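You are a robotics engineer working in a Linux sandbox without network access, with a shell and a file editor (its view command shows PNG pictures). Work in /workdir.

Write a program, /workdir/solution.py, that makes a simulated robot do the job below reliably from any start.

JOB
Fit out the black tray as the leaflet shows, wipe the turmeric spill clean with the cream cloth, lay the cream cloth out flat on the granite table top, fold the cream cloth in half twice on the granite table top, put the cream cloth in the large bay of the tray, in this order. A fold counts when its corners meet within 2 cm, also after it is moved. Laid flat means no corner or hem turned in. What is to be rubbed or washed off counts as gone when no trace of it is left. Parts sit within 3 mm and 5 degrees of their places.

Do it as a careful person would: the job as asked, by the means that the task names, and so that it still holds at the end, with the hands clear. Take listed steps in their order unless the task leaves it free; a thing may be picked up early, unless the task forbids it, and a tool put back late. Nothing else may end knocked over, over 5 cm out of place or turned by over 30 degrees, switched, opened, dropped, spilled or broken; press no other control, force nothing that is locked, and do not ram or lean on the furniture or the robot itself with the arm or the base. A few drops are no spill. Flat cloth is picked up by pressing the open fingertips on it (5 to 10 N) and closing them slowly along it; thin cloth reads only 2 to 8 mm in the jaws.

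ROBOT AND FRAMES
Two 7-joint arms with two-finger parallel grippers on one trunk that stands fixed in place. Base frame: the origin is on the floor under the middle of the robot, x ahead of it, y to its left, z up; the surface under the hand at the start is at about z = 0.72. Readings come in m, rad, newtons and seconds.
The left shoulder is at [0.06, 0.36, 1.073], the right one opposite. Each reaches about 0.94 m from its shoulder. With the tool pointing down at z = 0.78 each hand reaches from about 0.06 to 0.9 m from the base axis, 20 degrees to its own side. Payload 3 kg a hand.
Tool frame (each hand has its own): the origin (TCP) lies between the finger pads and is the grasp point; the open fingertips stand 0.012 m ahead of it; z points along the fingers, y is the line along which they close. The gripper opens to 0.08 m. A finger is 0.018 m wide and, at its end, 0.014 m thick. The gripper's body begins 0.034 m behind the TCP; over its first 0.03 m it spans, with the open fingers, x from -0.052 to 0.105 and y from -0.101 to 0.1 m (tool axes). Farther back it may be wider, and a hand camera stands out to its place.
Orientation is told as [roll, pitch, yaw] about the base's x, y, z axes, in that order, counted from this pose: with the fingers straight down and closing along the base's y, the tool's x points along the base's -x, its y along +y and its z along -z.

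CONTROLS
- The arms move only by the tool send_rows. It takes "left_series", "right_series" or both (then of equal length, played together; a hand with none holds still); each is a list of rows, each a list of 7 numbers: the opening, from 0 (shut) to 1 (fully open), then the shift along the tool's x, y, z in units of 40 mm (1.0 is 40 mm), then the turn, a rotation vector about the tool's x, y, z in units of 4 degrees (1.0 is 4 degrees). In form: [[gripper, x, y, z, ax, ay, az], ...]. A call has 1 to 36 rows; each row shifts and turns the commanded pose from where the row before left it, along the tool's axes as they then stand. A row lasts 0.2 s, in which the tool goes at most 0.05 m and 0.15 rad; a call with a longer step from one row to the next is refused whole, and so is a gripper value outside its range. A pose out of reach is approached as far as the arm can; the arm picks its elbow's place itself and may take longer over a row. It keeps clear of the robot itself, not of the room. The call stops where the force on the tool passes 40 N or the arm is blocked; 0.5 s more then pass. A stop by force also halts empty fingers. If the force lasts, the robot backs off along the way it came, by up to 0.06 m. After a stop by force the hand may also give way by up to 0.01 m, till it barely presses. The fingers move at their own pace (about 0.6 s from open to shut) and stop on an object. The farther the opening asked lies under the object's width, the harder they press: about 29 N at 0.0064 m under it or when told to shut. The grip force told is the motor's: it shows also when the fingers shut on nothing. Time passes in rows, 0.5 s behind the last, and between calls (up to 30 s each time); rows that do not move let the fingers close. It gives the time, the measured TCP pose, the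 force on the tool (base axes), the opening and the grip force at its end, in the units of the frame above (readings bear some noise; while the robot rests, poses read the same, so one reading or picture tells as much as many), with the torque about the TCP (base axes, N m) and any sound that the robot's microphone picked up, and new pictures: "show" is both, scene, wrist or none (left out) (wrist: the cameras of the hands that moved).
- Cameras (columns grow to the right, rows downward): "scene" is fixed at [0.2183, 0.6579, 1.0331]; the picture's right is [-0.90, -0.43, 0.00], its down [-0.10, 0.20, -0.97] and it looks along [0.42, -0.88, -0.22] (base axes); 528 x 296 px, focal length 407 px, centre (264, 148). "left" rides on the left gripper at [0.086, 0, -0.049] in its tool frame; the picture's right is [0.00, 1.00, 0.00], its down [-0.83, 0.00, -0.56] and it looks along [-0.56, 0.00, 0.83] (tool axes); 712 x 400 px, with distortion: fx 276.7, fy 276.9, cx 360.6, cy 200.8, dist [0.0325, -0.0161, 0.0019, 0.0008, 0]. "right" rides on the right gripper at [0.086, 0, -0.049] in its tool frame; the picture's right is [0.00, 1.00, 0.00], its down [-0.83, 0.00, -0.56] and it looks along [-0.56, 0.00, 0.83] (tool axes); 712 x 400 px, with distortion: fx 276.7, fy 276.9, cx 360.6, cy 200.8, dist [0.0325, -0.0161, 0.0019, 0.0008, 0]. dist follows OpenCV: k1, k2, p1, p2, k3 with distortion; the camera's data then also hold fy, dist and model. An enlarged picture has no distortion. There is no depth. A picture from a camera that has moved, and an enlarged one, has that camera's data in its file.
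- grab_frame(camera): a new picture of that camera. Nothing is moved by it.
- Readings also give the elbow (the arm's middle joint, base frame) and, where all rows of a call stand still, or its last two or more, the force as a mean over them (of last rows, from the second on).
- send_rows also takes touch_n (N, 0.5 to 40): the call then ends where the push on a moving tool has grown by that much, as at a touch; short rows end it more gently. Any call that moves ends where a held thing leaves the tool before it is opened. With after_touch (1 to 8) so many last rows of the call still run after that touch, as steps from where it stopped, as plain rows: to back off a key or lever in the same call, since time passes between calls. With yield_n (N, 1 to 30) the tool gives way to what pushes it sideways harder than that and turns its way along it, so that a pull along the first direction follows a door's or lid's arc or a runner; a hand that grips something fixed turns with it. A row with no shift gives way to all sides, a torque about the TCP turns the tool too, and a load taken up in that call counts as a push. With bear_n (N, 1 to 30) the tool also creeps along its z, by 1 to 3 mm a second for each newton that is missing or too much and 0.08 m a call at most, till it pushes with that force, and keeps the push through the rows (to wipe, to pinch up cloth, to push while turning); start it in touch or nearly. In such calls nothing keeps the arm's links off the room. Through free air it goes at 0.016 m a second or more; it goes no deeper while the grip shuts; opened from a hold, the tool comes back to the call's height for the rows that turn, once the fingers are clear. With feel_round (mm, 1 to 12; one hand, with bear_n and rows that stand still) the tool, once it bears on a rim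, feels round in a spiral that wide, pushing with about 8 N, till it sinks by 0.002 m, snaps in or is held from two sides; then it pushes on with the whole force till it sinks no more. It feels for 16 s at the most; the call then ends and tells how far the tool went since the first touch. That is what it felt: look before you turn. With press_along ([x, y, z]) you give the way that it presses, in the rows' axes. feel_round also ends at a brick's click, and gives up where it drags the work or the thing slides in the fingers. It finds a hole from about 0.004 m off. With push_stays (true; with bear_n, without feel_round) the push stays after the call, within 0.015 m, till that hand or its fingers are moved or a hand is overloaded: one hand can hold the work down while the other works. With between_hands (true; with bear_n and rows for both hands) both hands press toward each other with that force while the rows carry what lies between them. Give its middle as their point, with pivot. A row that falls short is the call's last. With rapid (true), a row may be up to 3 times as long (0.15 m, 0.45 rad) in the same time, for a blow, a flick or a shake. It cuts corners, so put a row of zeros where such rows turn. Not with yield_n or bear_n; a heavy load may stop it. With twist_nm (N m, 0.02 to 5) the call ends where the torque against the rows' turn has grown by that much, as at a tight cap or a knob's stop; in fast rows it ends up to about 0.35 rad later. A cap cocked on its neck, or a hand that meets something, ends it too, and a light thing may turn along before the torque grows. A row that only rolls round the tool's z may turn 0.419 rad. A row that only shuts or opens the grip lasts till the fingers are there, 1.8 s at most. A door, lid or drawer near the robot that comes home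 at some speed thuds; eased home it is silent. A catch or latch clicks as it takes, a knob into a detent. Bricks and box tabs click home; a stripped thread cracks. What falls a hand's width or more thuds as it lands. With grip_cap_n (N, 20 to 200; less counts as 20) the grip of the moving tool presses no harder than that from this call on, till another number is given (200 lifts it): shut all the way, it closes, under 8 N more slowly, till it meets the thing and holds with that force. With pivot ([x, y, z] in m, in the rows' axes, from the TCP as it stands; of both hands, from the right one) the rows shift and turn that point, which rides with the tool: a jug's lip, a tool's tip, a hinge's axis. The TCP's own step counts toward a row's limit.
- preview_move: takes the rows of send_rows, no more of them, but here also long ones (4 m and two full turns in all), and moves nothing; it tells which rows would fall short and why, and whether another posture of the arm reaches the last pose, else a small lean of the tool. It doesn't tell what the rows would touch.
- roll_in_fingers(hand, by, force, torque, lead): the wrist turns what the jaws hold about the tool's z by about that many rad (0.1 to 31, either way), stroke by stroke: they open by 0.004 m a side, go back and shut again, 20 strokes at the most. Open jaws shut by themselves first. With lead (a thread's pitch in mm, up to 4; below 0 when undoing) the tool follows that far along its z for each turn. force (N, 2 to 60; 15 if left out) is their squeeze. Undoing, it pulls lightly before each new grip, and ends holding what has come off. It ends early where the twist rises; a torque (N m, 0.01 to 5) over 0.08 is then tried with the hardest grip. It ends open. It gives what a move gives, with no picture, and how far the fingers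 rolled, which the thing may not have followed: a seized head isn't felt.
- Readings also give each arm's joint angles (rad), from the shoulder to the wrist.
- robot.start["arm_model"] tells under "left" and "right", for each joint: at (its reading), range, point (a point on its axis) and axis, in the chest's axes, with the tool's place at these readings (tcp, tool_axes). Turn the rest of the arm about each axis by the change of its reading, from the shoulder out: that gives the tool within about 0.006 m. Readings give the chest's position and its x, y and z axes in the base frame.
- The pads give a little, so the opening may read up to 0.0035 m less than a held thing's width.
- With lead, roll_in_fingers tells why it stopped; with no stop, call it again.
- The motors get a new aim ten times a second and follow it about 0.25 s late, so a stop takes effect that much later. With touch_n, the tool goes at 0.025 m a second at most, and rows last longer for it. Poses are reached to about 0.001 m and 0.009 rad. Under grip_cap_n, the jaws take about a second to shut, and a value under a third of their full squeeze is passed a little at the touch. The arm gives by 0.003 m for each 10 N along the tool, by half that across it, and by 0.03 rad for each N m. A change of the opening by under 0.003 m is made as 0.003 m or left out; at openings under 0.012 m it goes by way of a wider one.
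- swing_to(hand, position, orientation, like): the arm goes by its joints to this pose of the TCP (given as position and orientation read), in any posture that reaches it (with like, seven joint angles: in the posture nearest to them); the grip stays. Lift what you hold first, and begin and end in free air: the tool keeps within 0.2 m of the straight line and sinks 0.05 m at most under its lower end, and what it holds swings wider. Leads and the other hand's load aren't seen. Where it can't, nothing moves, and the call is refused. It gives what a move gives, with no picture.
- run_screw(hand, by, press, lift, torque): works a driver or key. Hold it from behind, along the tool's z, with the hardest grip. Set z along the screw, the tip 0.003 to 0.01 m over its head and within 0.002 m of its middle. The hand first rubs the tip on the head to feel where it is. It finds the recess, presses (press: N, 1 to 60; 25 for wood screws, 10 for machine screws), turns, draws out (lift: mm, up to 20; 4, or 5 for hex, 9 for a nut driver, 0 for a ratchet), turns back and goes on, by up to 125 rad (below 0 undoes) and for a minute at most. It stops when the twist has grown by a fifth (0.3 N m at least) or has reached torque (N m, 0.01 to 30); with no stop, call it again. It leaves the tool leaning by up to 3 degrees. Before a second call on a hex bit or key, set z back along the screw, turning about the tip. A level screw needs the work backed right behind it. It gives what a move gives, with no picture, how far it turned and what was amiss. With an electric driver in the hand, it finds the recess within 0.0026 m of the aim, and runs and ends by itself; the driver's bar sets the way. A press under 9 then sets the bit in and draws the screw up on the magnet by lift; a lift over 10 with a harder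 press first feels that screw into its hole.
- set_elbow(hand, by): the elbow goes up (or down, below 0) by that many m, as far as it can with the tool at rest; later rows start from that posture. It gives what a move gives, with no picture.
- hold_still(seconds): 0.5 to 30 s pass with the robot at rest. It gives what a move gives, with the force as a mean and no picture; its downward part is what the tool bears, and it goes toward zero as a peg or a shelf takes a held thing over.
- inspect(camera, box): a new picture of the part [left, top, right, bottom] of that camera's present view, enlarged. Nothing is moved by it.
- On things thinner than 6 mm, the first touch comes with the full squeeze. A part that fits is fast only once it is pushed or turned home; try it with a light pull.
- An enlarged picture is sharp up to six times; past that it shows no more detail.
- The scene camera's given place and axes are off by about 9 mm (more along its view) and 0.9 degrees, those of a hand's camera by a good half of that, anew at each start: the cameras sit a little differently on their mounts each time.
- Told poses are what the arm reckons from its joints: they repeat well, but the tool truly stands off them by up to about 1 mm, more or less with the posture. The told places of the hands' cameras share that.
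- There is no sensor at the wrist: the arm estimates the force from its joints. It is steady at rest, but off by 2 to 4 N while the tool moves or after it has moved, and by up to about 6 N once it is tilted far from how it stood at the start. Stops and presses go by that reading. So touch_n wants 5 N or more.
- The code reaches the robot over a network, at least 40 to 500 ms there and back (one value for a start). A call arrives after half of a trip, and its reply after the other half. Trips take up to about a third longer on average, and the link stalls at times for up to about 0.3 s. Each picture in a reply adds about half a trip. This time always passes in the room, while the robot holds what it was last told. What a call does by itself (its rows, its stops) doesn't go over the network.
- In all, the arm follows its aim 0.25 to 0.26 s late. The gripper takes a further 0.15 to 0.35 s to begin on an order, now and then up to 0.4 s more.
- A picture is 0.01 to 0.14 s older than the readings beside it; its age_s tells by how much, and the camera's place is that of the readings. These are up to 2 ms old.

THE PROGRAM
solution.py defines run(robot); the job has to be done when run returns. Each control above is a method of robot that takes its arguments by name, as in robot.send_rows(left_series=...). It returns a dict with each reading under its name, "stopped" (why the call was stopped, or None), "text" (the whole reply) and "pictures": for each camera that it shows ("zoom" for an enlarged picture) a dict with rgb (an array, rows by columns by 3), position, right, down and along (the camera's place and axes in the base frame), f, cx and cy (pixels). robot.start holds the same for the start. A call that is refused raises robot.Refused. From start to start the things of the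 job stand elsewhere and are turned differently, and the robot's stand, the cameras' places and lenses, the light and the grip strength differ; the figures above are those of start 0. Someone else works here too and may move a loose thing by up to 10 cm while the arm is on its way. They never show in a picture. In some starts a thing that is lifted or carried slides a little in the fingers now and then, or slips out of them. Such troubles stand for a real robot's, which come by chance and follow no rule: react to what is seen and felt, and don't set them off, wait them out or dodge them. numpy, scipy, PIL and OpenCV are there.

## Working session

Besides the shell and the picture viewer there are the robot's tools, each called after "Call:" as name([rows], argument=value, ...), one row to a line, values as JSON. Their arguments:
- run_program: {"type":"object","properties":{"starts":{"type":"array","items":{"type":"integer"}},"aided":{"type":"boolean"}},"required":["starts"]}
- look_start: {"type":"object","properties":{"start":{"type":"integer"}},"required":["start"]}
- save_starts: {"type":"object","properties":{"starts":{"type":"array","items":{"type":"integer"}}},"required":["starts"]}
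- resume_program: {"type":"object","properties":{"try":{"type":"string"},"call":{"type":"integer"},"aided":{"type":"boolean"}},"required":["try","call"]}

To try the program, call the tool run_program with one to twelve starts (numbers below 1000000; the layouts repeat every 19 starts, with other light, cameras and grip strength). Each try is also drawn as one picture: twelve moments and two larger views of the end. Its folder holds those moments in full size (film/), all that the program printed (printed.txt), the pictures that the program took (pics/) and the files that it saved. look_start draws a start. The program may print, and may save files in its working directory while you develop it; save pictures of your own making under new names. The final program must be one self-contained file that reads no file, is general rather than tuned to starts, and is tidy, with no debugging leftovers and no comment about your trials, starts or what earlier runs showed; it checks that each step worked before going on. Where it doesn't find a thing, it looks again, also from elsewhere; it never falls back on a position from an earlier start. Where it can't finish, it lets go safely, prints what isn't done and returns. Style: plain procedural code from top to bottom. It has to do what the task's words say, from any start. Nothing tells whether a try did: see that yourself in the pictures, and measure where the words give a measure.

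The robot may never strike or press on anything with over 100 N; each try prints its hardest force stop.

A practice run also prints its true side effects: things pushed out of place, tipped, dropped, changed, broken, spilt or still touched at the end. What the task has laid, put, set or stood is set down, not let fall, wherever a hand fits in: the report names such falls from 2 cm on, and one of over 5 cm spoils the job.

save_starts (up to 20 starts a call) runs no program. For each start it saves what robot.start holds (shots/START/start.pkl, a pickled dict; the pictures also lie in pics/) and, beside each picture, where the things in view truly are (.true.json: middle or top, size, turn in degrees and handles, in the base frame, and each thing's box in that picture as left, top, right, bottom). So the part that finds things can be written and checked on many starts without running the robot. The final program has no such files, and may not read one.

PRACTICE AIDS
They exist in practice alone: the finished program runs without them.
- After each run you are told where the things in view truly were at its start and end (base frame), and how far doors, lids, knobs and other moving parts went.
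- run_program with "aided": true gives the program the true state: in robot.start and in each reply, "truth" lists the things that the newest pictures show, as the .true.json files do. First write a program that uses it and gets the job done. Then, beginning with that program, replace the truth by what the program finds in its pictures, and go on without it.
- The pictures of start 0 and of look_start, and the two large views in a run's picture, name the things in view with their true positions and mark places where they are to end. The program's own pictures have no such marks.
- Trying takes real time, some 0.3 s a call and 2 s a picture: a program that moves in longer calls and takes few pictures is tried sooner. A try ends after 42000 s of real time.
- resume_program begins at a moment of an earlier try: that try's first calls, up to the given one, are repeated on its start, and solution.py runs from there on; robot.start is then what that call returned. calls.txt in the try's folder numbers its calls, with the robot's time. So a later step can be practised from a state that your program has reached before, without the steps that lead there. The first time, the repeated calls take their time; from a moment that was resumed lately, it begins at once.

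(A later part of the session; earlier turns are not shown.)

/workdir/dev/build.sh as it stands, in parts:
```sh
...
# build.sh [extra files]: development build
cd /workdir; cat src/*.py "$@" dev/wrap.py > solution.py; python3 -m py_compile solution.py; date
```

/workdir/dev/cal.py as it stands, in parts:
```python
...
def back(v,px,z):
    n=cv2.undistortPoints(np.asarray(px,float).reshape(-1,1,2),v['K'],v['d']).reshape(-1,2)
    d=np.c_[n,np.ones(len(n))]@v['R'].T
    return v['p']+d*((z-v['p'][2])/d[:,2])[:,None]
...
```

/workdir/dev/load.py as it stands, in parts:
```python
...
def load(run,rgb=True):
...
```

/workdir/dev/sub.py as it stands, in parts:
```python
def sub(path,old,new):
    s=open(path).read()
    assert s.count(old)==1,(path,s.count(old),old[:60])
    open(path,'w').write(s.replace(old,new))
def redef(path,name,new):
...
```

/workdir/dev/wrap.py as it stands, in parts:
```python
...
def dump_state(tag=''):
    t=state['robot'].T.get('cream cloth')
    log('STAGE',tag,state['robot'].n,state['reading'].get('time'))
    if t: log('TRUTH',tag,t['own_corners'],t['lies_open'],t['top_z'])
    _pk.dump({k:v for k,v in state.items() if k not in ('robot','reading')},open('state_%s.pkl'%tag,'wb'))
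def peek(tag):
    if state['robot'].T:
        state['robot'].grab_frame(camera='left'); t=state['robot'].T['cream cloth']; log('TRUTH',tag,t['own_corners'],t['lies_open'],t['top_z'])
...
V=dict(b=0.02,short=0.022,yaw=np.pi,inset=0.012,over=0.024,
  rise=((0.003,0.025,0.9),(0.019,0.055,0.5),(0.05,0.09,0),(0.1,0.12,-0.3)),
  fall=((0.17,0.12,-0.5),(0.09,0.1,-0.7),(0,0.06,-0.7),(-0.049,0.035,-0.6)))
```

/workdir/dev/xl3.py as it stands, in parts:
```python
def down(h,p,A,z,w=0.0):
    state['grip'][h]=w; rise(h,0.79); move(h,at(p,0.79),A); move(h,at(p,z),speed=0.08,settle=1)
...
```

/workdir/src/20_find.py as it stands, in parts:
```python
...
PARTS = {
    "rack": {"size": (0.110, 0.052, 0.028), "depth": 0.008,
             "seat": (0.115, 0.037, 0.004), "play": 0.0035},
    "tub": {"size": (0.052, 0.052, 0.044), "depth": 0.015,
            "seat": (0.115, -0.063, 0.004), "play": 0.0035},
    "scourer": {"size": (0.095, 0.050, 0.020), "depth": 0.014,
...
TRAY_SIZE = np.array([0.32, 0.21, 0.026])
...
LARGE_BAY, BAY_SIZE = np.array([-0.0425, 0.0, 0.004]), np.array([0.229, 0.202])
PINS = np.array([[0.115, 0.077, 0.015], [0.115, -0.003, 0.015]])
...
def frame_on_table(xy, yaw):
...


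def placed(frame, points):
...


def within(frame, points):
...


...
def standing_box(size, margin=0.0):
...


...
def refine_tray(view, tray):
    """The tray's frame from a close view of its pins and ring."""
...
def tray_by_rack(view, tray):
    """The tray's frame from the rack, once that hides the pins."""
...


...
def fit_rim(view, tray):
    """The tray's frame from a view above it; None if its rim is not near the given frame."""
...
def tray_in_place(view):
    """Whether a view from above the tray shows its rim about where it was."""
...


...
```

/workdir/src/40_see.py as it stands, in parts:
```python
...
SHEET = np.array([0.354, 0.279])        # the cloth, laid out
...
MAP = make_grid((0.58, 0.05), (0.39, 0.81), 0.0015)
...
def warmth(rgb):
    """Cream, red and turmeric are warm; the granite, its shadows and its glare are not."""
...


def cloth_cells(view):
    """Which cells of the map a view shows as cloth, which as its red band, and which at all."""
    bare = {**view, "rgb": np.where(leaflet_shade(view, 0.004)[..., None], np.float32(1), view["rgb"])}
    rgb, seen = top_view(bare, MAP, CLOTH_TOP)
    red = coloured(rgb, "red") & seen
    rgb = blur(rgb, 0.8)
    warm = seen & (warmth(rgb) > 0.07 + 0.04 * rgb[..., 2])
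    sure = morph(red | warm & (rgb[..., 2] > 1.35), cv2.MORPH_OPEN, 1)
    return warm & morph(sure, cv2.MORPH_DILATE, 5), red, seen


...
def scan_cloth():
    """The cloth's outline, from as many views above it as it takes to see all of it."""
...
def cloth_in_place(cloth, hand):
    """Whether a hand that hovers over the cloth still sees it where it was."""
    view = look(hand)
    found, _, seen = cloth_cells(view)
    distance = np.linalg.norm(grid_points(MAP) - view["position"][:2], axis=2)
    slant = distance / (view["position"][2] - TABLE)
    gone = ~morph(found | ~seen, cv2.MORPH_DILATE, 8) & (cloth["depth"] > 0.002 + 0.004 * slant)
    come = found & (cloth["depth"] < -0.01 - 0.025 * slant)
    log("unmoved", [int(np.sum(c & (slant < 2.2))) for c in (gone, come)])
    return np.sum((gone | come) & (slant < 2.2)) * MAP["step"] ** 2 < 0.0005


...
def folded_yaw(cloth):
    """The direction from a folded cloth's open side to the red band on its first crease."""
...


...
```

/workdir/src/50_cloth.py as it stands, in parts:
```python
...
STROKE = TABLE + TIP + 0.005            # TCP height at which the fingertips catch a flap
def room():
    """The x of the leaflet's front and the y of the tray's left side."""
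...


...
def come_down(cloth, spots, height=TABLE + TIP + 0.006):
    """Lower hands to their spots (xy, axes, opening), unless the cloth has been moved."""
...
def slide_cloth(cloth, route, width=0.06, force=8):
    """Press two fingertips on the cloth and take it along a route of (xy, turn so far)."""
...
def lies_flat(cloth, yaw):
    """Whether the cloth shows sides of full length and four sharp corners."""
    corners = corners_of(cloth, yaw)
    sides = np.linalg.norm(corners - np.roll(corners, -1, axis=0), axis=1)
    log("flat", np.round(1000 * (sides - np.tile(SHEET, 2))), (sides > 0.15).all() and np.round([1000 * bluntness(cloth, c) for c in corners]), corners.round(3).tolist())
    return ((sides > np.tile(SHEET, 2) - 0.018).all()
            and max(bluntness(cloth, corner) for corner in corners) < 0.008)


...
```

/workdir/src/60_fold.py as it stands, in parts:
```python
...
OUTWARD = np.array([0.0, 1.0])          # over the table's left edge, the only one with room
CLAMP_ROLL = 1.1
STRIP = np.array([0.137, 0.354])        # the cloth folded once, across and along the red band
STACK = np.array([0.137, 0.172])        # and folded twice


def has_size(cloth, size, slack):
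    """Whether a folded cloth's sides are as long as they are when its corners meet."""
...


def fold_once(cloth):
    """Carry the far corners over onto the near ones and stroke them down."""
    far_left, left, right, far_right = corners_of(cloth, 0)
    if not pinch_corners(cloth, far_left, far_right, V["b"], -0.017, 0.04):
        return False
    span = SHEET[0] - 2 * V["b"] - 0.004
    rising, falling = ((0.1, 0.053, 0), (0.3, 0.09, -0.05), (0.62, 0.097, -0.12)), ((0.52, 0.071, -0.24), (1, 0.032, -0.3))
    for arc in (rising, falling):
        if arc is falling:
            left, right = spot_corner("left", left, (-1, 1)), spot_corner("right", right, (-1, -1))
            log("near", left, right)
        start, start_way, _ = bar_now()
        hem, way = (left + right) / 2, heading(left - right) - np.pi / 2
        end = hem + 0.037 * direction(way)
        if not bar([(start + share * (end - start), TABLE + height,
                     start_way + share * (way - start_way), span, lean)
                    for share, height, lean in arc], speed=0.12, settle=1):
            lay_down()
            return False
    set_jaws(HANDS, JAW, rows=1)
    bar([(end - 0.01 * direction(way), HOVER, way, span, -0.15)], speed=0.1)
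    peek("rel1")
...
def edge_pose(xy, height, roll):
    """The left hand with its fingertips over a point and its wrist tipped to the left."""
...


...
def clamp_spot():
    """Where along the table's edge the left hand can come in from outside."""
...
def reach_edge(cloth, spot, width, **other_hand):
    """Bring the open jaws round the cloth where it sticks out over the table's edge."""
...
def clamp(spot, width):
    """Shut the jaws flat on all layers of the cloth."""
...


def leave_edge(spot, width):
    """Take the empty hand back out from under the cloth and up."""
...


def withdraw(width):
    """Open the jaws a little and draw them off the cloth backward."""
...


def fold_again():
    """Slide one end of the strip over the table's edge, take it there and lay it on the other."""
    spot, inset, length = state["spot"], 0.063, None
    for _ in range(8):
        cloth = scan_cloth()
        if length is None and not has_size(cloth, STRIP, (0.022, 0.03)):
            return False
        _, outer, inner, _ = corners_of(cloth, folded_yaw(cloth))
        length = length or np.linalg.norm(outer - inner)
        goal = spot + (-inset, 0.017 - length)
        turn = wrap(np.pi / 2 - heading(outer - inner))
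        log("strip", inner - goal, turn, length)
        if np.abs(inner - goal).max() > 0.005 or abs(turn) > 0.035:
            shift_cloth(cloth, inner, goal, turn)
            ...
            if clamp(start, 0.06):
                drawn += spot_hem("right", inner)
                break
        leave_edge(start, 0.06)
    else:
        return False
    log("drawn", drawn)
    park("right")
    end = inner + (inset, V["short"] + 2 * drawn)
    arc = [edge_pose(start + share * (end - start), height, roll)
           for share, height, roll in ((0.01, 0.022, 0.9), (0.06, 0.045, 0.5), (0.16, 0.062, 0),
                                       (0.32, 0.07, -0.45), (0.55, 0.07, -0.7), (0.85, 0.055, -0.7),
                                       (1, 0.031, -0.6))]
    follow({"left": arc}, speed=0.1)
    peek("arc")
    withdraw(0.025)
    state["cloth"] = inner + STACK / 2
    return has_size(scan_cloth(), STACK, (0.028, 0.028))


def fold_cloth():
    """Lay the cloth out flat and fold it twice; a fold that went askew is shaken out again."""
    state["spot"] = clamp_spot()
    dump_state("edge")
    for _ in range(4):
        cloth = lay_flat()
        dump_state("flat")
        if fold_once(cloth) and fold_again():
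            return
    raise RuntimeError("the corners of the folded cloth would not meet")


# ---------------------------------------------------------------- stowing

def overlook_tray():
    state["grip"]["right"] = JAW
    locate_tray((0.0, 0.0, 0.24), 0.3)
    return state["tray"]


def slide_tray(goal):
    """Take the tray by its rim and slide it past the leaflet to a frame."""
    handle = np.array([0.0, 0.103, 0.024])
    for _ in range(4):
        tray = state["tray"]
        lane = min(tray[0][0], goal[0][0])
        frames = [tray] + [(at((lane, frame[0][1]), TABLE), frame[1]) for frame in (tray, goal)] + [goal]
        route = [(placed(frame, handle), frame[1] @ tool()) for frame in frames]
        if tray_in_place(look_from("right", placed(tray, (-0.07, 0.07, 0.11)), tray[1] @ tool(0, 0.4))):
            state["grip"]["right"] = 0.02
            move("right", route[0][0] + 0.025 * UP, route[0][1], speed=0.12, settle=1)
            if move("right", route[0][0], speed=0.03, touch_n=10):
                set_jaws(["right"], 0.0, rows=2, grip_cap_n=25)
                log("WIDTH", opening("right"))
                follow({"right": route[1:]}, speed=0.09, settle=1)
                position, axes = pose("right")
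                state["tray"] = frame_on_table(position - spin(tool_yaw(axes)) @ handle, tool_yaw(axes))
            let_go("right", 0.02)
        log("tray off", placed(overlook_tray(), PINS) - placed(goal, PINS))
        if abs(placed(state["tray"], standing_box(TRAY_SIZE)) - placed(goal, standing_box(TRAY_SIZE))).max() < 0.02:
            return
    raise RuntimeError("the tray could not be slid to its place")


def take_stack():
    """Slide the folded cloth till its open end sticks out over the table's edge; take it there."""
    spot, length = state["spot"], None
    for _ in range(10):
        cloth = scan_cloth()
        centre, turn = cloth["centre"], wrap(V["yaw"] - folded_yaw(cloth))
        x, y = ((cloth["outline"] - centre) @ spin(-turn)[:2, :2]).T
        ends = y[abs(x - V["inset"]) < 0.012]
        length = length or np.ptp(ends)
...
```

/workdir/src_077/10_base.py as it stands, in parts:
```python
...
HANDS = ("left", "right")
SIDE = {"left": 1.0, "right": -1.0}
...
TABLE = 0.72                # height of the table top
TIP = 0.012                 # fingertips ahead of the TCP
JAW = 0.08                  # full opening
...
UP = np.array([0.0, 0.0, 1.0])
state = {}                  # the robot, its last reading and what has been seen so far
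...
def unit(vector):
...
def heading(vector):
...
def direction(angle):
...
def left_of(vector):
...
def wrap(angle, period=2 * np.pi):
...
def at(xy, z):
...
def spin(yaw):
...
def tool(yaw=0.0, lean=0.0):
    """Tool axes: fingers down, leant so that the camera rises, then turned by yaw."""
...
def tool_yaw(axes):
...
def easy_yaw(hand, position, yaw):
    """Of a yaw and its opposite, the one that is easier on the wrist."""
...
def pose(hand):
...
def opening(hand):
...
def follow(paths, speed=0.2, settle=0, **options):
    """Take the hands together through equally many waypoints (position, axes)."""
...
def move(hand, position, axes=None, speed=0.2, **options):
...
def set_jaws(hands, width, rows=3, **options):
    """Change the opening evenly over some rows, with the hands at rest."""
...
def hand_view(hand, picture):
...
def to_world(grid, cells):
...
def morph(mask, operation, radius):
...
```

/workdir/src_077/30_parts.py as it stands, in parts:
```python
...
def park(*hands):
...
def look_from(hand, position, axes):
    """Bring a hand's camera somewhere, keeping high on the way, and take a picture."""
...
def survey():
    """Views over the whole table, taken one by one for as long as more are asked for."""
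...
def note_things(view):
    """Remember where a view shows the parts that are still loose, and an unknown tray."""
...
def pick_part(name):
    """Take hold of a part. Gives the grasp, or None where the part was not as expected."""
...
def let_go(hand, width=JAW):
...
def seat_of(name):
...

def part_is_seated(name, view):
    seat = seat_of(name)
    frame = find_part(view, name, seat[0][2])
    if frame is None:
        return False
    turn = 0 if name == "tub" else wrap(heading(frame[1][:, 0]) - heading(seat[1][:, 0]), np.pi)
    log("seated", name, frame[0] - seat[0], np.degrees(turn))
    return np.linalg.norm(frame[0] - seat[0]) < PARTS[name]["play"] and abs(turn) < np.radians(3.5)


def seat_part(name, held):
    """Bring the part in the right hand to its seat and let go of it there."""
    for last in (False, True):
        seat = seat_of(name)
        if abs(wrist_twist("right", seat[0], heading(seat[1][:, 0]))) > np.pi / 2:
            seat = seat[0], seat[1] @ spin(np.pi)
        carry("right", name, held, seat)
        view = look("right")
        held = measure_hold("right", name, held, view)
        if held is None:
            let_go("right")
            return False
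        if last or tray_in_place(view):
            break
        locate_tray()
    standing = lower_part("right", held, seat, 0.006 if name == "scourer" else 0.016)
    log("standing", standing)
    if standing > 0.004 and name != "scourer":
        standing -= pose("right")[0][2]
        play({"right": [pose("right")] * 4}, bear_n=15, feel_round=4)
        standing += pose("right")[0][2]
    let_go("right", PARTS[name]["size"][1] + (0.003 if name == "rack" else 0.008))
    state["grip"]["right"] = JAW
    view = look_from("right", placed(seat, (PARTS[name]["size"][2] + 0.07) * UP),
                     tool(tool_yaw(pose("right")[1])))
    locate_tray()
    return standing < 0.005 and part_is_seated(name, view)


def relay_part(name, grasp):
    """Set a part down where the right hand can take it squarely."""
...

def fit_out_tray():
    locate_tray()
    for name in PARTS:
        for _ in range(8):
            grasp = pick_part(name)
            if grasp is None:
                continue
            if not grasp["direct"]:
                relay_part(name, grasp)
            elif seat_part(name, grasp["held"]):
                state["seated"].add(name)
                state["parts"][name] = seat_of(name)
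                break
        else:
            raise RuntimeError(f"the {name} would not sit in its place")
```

```bash
cd /workdir; cp -r src src_082; python3 - <<'E'
import sys; sys.path.insert(0,'dev')
from sub import *
P='src/30_parts.py'
redef(P,'locate_tray','''
def locate_tray(close=True):
    """Measure the tray, from close above its small bay or from high above all of it, after a
    search if it is not there. What was known is kept if it agrees. Gives the view."""
    lookout, lean, play = ((0.135, 0.005, 0.12), 0.0, 0.002) if close else ((0, 0, 0.24), 0.3, 0.005)
    views = survey()
    park("left")
    while True:
        tray = state["tray"]
        if tray is not None:
            over = placed(tray, lookout)
            yaw = easy_yaw("right", over, heading(tray[1][:, 0]))
            view = look_from("right", over, tool(yaw, lean))
            rim = fit_rim(view, tray)
            if rim is not None:
                finer = (refine_tray(view, rim), tray_by_rack(view, rim)) if close else ()
                state["tray"] = next(frame for frame in (*finer, tray, rim) if frame and
                                     abs(placed(frame, PINS) - placed(rim, PINS)).max() < play)
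                return view
            state["tray"] = None
        view = next(views, None)
        if view is None:
            raise RuntimeError("the tray was not found")
        note_things(view)
''')
sub(P,'''    locate_tray()
    return standing < 0.005''','''    locate_tray(close=name != "scourer")    # from close by, the scourer hides the rim
    return standing < 0.005''')
sub(P,'def part_is_seated(name, view):','def part_is_seated(name, view, slack=0.0):')
sub(P,'''    return np.linalg.norm(frame[0] - seat[0]) < PARTS[name]["play"] and abs(turn) < np.radians(3.5)''','''    return (np.linalg.norm(frame[0] - seat[0]) < PARTS[name]["play"] + slack
            and abs(turn) < np.radians(3.5) + 10 * slack)''')
redef(P,'fit_out_tray','''
def fit_part(name):
    for _ in range(8):
        grasp = pick_part(name)
        if grasp is None:
            continue
        if not grasp["direct"]:
            relay_part(name, grasp)
        elif seat_part(name, grasp["held"]):
            state["seated"].add(name)
            state["parts"][name] = seat_of(name)
            return
    raise RuntimeError(f"the {name} would not sit in its place")


def fit_out_tray():
    locate_tray()
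    for name in PARTS:
        fit_part(name)
''')
P='src/40_see.py'
sub(P,'''morph(red | warm & (rgb[..., 2] > 1.35), cv2.MORPH_OPEN, 1)''','''morph(red | warm & (rgb[..., 2] > 1.35) & (warmth(rgb) > 0.19), cv2.MORPH_OPEN, 1)''')
sub(P,'''    come = found & (cloth["depth"] < -0.01 - 0.025 * slant)''','''    come = found & (cloth["depth"] < -0.01 - 0.025 * slant) & (cloth["depth"] > -0.11)''')
P='src/50_cloth.py'
sub(P,'for corner in corners) < 0.008)','for corner in corners) < 0.0115)')
redef(P,'pinch_corners','''
def pinch_up(cloth, spots, height=TABLE + TIP + 0.006):
    """Pinch up the cloth with some hands at their spots (xy, axes, opening); all or none."""
    if not come_down(cloth, spots, height):
        return False
    width = max(map(opening, spots))
    play({hand: [pose(hand)] * 6 for hand in spots}, bear_n=8, grip_cap_n=200)
    for _ in range(3):
        if set_jaws(spots, 0.0, rows=int(max(map(opening, spots)) / 0.006) + 2, bear_n=8):
            break
    log("WIDTH", *map(opening, spots))
    if all(map(holds_cloth, spots)):
        follow({hand: [(pose(hand)[0] + 0.015 * UP, pose(hand)[1])] for hand in spots}, speed=0.06)
    log("WIDTH", *map(opening, spots))
    if all(map(holds_cloth, spots)):
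        return True
    set_jaws(spots, width, rows=1)
    return False


def pinch_corners(cloth, left, right, inset, ahead, width):
    """Pinch up the cloth beside two corners, so far ahead of them."""
    across = unit(left - right)
    return pinch_up(cloth, {hand: (corner - SIDE[hand] * inset * across - ahead * left_of(across),
                                   tool(heading(-SIDE[hand] * across)), width)
                            for hand, corner in zip(HANDS, (left, right))})
''')
P='src/60_fold.py'
s=open(P).read()
s=s[:s.index('# ---------------------------------------------------------------- stowing')]+'''# ---------------------------------------------------------------- stowing

def slide_tray(goal):
    """Take the tray by its left rim and slide it past the leaflet to a frame; gives a view of it."""
    handle, corners = np.array([0.0, 0.103, 0.024]), standing_box(TRAY_SIZE)
    for _ in range(4):
        tray = state["tray"]
        lane = min(tray[0][0], goal[0][0])
        frames = [tray, *[(at((lane, end[0][1]), TABLE), end[1]) for end in (tray, goal)], goal]
        route = [(placed(frame, handle), frame[1] @ tool()) for frame in frames]
        view = look_from("right", placed(tray, (-0.07, 0.07, 0.11)), tray[1] @ tool(0, 0.4))
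        if tray_in_place(view):
            state["grip"]["right"] = 0.02
            move("right", route[0][0] + 0.025 * UP, route[0][1], speed=0.12, settle=1)
            if move("right", route[0][0], speed=0.03, touch_n=10):
                set_jaws(["right"], 0.0, rows=2, grip_cap_n=25)
            log("WIDTH", opening("right"))
            if 0.001 < opening("right") < 0.008:
                follow({"right": route[1:]}, speed=0.09, settle=1)
                position, yaw = pose("right")[0], tool_yaw(pose("right")[1])
                state["tray"] = frame_on_table(position - spin(yaw) @ handle, yaw)
            let_go("right", 0.02)
        state["grip"]["right"] = JAW
        view = locate_tray(close=False)
        log("tray off", placed(state["tray"], PINS[0]) - placed(goal, PINS[0]))
        if abs(placed(state["tray"], corners) - placed(goal, corners)).max() < 0.02:
            return view
    raise RuntimeError("the tray could not be slid to its place")


def take_stack():
    """Slide the folded cloth till its open side sticks out over the table's edge; take it there."""
    spot, width = state["spot"], None
    for _ in range(10):
        cloth = scan_cloth()
        centre, turn = cloth["centre"], wrap(-np.pi / 2 - folded_yaw(cloth))
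        x, y = ((cloth["outline"] - centre) @ spin(-turn)[:2, :2]).T
        sides = y[abs(x - STACK_HOLD) < 0.012]
        width = width or np.ptp(sides)
        goal = spot + (-STACK_HOLD, 0.024 - width - sides.min())
        log("stack", centre - goal, turn, width)
        if abs(turn) > 0.3:
            clear = np.minimum(centre, spot - (0, 0.15))
            slide_cloth(cloth, [(centre, 0), (clear, turn / 2), (spot - (0, 0.13), turn)])
        elif np.abs((centre - goal) * (0.3, 1)).max() > 0.004 or abs(turn) > 0.08:
            slide_cloth(cloth, [(centre, 0), (goal, turn)])
        else:
            start = np.array([centre[0] + STACK_HOLD, spot[1]])
            dump_state("overhang")
            if reach_edge(cloth, start, JAW) and clamp(start, JAW):
                return start
            leave_edge(start, JAW)
    raise RuntimeError("the folded cloth could not be taken up")


def lay_in_bay(start):
    """Turn the held cloth over toward the tray, draw it in over the rim and set it down."""
    tray, lane = state["tray"], LARGE_BAY[0] + STACK_HOLD + 0.006
    rising = ((0.003, 0.025, 0.9), (0.017, 0.05, 0.5), (0.045, 0.075, 0), (0.09, 0.1, -0.3))
    falling = ((0.17, 0.1, -0.5), (0.09, 0.085, -0.7), (0.01, 0.058, -0.7), (-0.031, 0.035, -0.6))
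    path = ([edge_pose(start - (0, y), height, roll) for y, height, roll in rising]
            + [edge_pose(placed(tray, (lane, y, 0)), height, roll) for y, height, roll in falling])
    peek("held")
    follow({"left": path}, speed=0.1)
    log("WIDTH", opening("left")); peek("in")
    state["cloth"] = pose("left")[0][:2] + 0.04 * OUTWARD
    withdraw(0.028)


def bay_gap(points):
    """How far points on the table lie outside the large bay."""
    points = within(state["tray"], np.insert(points, 2, TABLE, axis=1)) - LARGE_BAY
    return (abs(points[:, :2]) - BAY_SIZE / 2).max(1)


def is_stowed(cloth):
    log("bay", bay_gap(cloth["outline"]).max())
    return bay_gap(cloth["outline"]).max() < 0.008 and has_size(cloth, STACK, (0.024, 0.026))


def draw_off_tray():
    """Pinch up a cloth that came to lie badly, and draw it to the left till it is off the tray."""
    for _ in range(5):
        cloth = scan_cloth()
        if bay_gap(cloth["outline"]).min() > 0.04:
            return
        points = to_world(MAP, np.argwhere(cloth["depth"] > 0.4 * cloth["depth"].max()))
        spot = points[np.argmax(20 * np.minimum(abs(bay_gap(points)), 0.042) - points[:, 1])]
        if pinch_up(cloth, {"left": (spot, tool(), 0.04)}, TABLE + TIP + 0.016):
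            end = np.array([0.52, min(spot[1] + 0.42, state["spot"][1] - 0.12)])
            way = [at(spot, TABLE + 0.13), at(end - (0, 0.1), TABLE + 0.13), at(end, STROKE + 0.01)]
            follow({"left": [(position, tool()) for position in way]}, speed=0.12)
            state["cloth"] = pose("left")[0][:2] - 0.06 * OUTWARD
            set_jaws(["left"], 0.05, rows=1)


def stow():
    """Only the left hand can take the folded cloth, and it does not reach the tray: so the tray
    is drawn near for that and then put back."""
    for last in (False, False, True):
        state["grip"]["right"] = JAW
        locate_tray(close=False)
        home = state["tray"]
        near = min(0.6, room()[0] - 0.19), min(0.0, state["cloth"][1] - 0.27)
        slide_tray(frame_on_table(near, 0.0))
        try:
            lay_in_bay(take_stack())
            stays = last or is_stowed(scan_cloth())
            if not stays:
                draw_off_tray()
        finally:
            locate_tray(close=False)
            view = slide_tray(home)
        if stays:
            break
        fold_cloth()
    state["parts"] = {name: seat_of(name) for name in PARTS}
    for name in ("tub", "scourer"):
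        if not part_is_seated(name, view, 0.006):
            state["seated"].remove(name)
            fit_part(name)
    state["cloth"] = placed(state["tray"], LARGE_BAY)[:2]
    if not is_stowed(scan_cloth()):
        raise RuntimeError("the cloth did not come to lie folded in the bay")
'''
open(P,'w').write(s)
sub(P,'''STRIP = np.array([0.137, 0.354])        # the cloth folded once, across and along the red band
STACK = np.array([0.137, 0.172])        # and folded twice
''','''STRIP = np.array([0.138, 0.36])         # the cloth folded once, across and along the red band
STACK = np.array([0.141, 0.18])         # and folded twice
STACK_HOLD = -0.022                     # it is held this far from its middle, toward its corners
''')
sub(P,'far_right, V["b"], -0.017','far_right, 0.02, -0.017')
sub(P,'span = SHEET[0] - 2 * V["b"] - 0.004','span = SHEET[0] - 0.044')
sub(P,'''    rising, falling = ((0.1, 0.053, 0), (0.3, 0.09, -0.05), (0.62, 0.097, -0.12)), ((0.52, 0.071, -0.24), (1, 0.032, -0.3))
''','''    rising = ((0.1, 0.053, 0), (0.3, 0.09, -0.05), (0.62, 0.097, -0.12))
    falling = ((0.52, 0.071, -0.24), (1, 0.032, -0.3))
''')
sub(P,'end = hem + 0.037 * direction(way)','end = hem + spin(way)[:2, :2] @ (0.036, -0.002)')
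sub(P,'has_size(cloth, STRIP, (0.022, 0.03))','has_size(cloth, STRIP, (0.012, 0.017))')
sub(P,'(inset, V["short"] + 2 * drawn)','(inset - 0.004, 0.023 + 2 * drawn)')
sub(P,'has_size(scan_cloth(), STACK, (0.028, 0.028))','has_size(scan_cloth(), STACK, (0.02, 0.02))')
sub(P,'''    state["spot"] = clamp_spot()
''','''    if "spot" not in state:
        state["spot"] = clamp_spot()
''')
s=open('dev/wrap.py').read(); s=s[:s.index('V=dict')].replace('CAP=720','CAP=1300'); open('dev/wrap.py','w').write(s)
E
dev/build.sh; python3 dev/undef.py; cat > /tmp/h.py <<'E'
import sys,glob,pickle; sys.path.insert(0,'dev')
from load import *
for f in sorted(glob.glob('src/*.py')): exec(open(f).read())
O=[]
def log(*a):
    if a[0]=='seated': O.append('%s %.1f,%.1f/%.1f'%(a[1][0],*(1000*a[2][:2]),a[3]))
for r in sorted(glob.glob('runs/082*')):
    if not os.path.exists(r+'/state_stowed.pkl'): continue
    C=load(r,rgb=False); state.clear(); state.update(pickle.load(open(r+'/state_stowed.pkl','rb')))
    lines=open(r+'/log.txt').read().split('\n'); O.clear()
    ks=[int(lines[i-1].split()[0][1:]) for i,l in enumerate(lines) if l.startswith('rim') and lines[i-1].startswith('  #')]
    for k in (ks[-4],ks[-1]):
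        state['reading']=C[k-1][2]; p=C[k][2]['pictures']['right']; p['rgb']=cv2.imread(p['file'])[...,::-1].copy(); view=hand_view('right',p)
        t=[x for x in C[k][2]['truth'] if x['name']=='black tray'][0]
        state['tray']=fit_rim(view,frame_on_table(t['centre'],np.radians(t['yaw']+90)))
        if k==ks[-4]:
            old=pickle.load(open(r+'/state_fitted.pkl','rb'))['tray']; O.append('d%.1f'%(1000*abs(placed(old,PINS)-placed(state['tray'],PINS)).max()))
        for n in ('tub','scourer'): O.append(str(part_is_seated(n,view,0.006))[0])
    print(r[-3:],*O)
E
python3 /tmp/h.py
```

```text
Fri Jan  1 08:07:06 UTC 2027
unused {'begin'}
418 d483.3 t 0.4,-1.1/0.0 T s 1.1,-0.3/1.7 T t 1.6,-1.0/0.0 T s 2.2,-0.3/1.4 T
419 d0.7 t -0.3,-0.3/0.0 T s 2.0,-0.3/0.9 T t -0.3,-0.2/0.0 T s 2.1,1.2/1.2 T
420 d0.8 t 1.1,-0.4/0.0 T s 2.8,0.8/1.2 T t 0.5,0.2/0.0 T s 2.2,0.9/1.0 T
421 d0.8 t 0.6,-0.4/0.0 T s 2.7,0.9/0.7 T t 0.6,-0.2/0.0 T s 2.8,1.3/0.9 T
422 d0.7 t -0.2,-1.1/0.0 T s 1.3,-0.2/1.0 T t -0.2,-1.1/0.0 T s 1.5,-0.3/0.7 T
423 d0.8 t 0.9,0.1/0.0 T s 3.0,1.2/1.1 T t 1.0,-0.4/0.0 T s 2.6,1.3/1.6 T
425 d2.5 t 0.2,-0.1/0.0 T s 2.2,1.4/0.6 T t 1.0,-1.2/0.0 T s 1.9,0.4/1.4 T
427 d0.7 t -0.4,-0.9/0.0 T s 2.7,0.1/0.7 T t -0.1,-0.9/0.0 T s 2.6,0.1/0.5 T
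429 d2.4 t -0.2,-0.9/0.0 T s 0.7,0.8/1.4 T t 0.6,-0.8/0.0 T s 1.3,1.8/1.9 T
```

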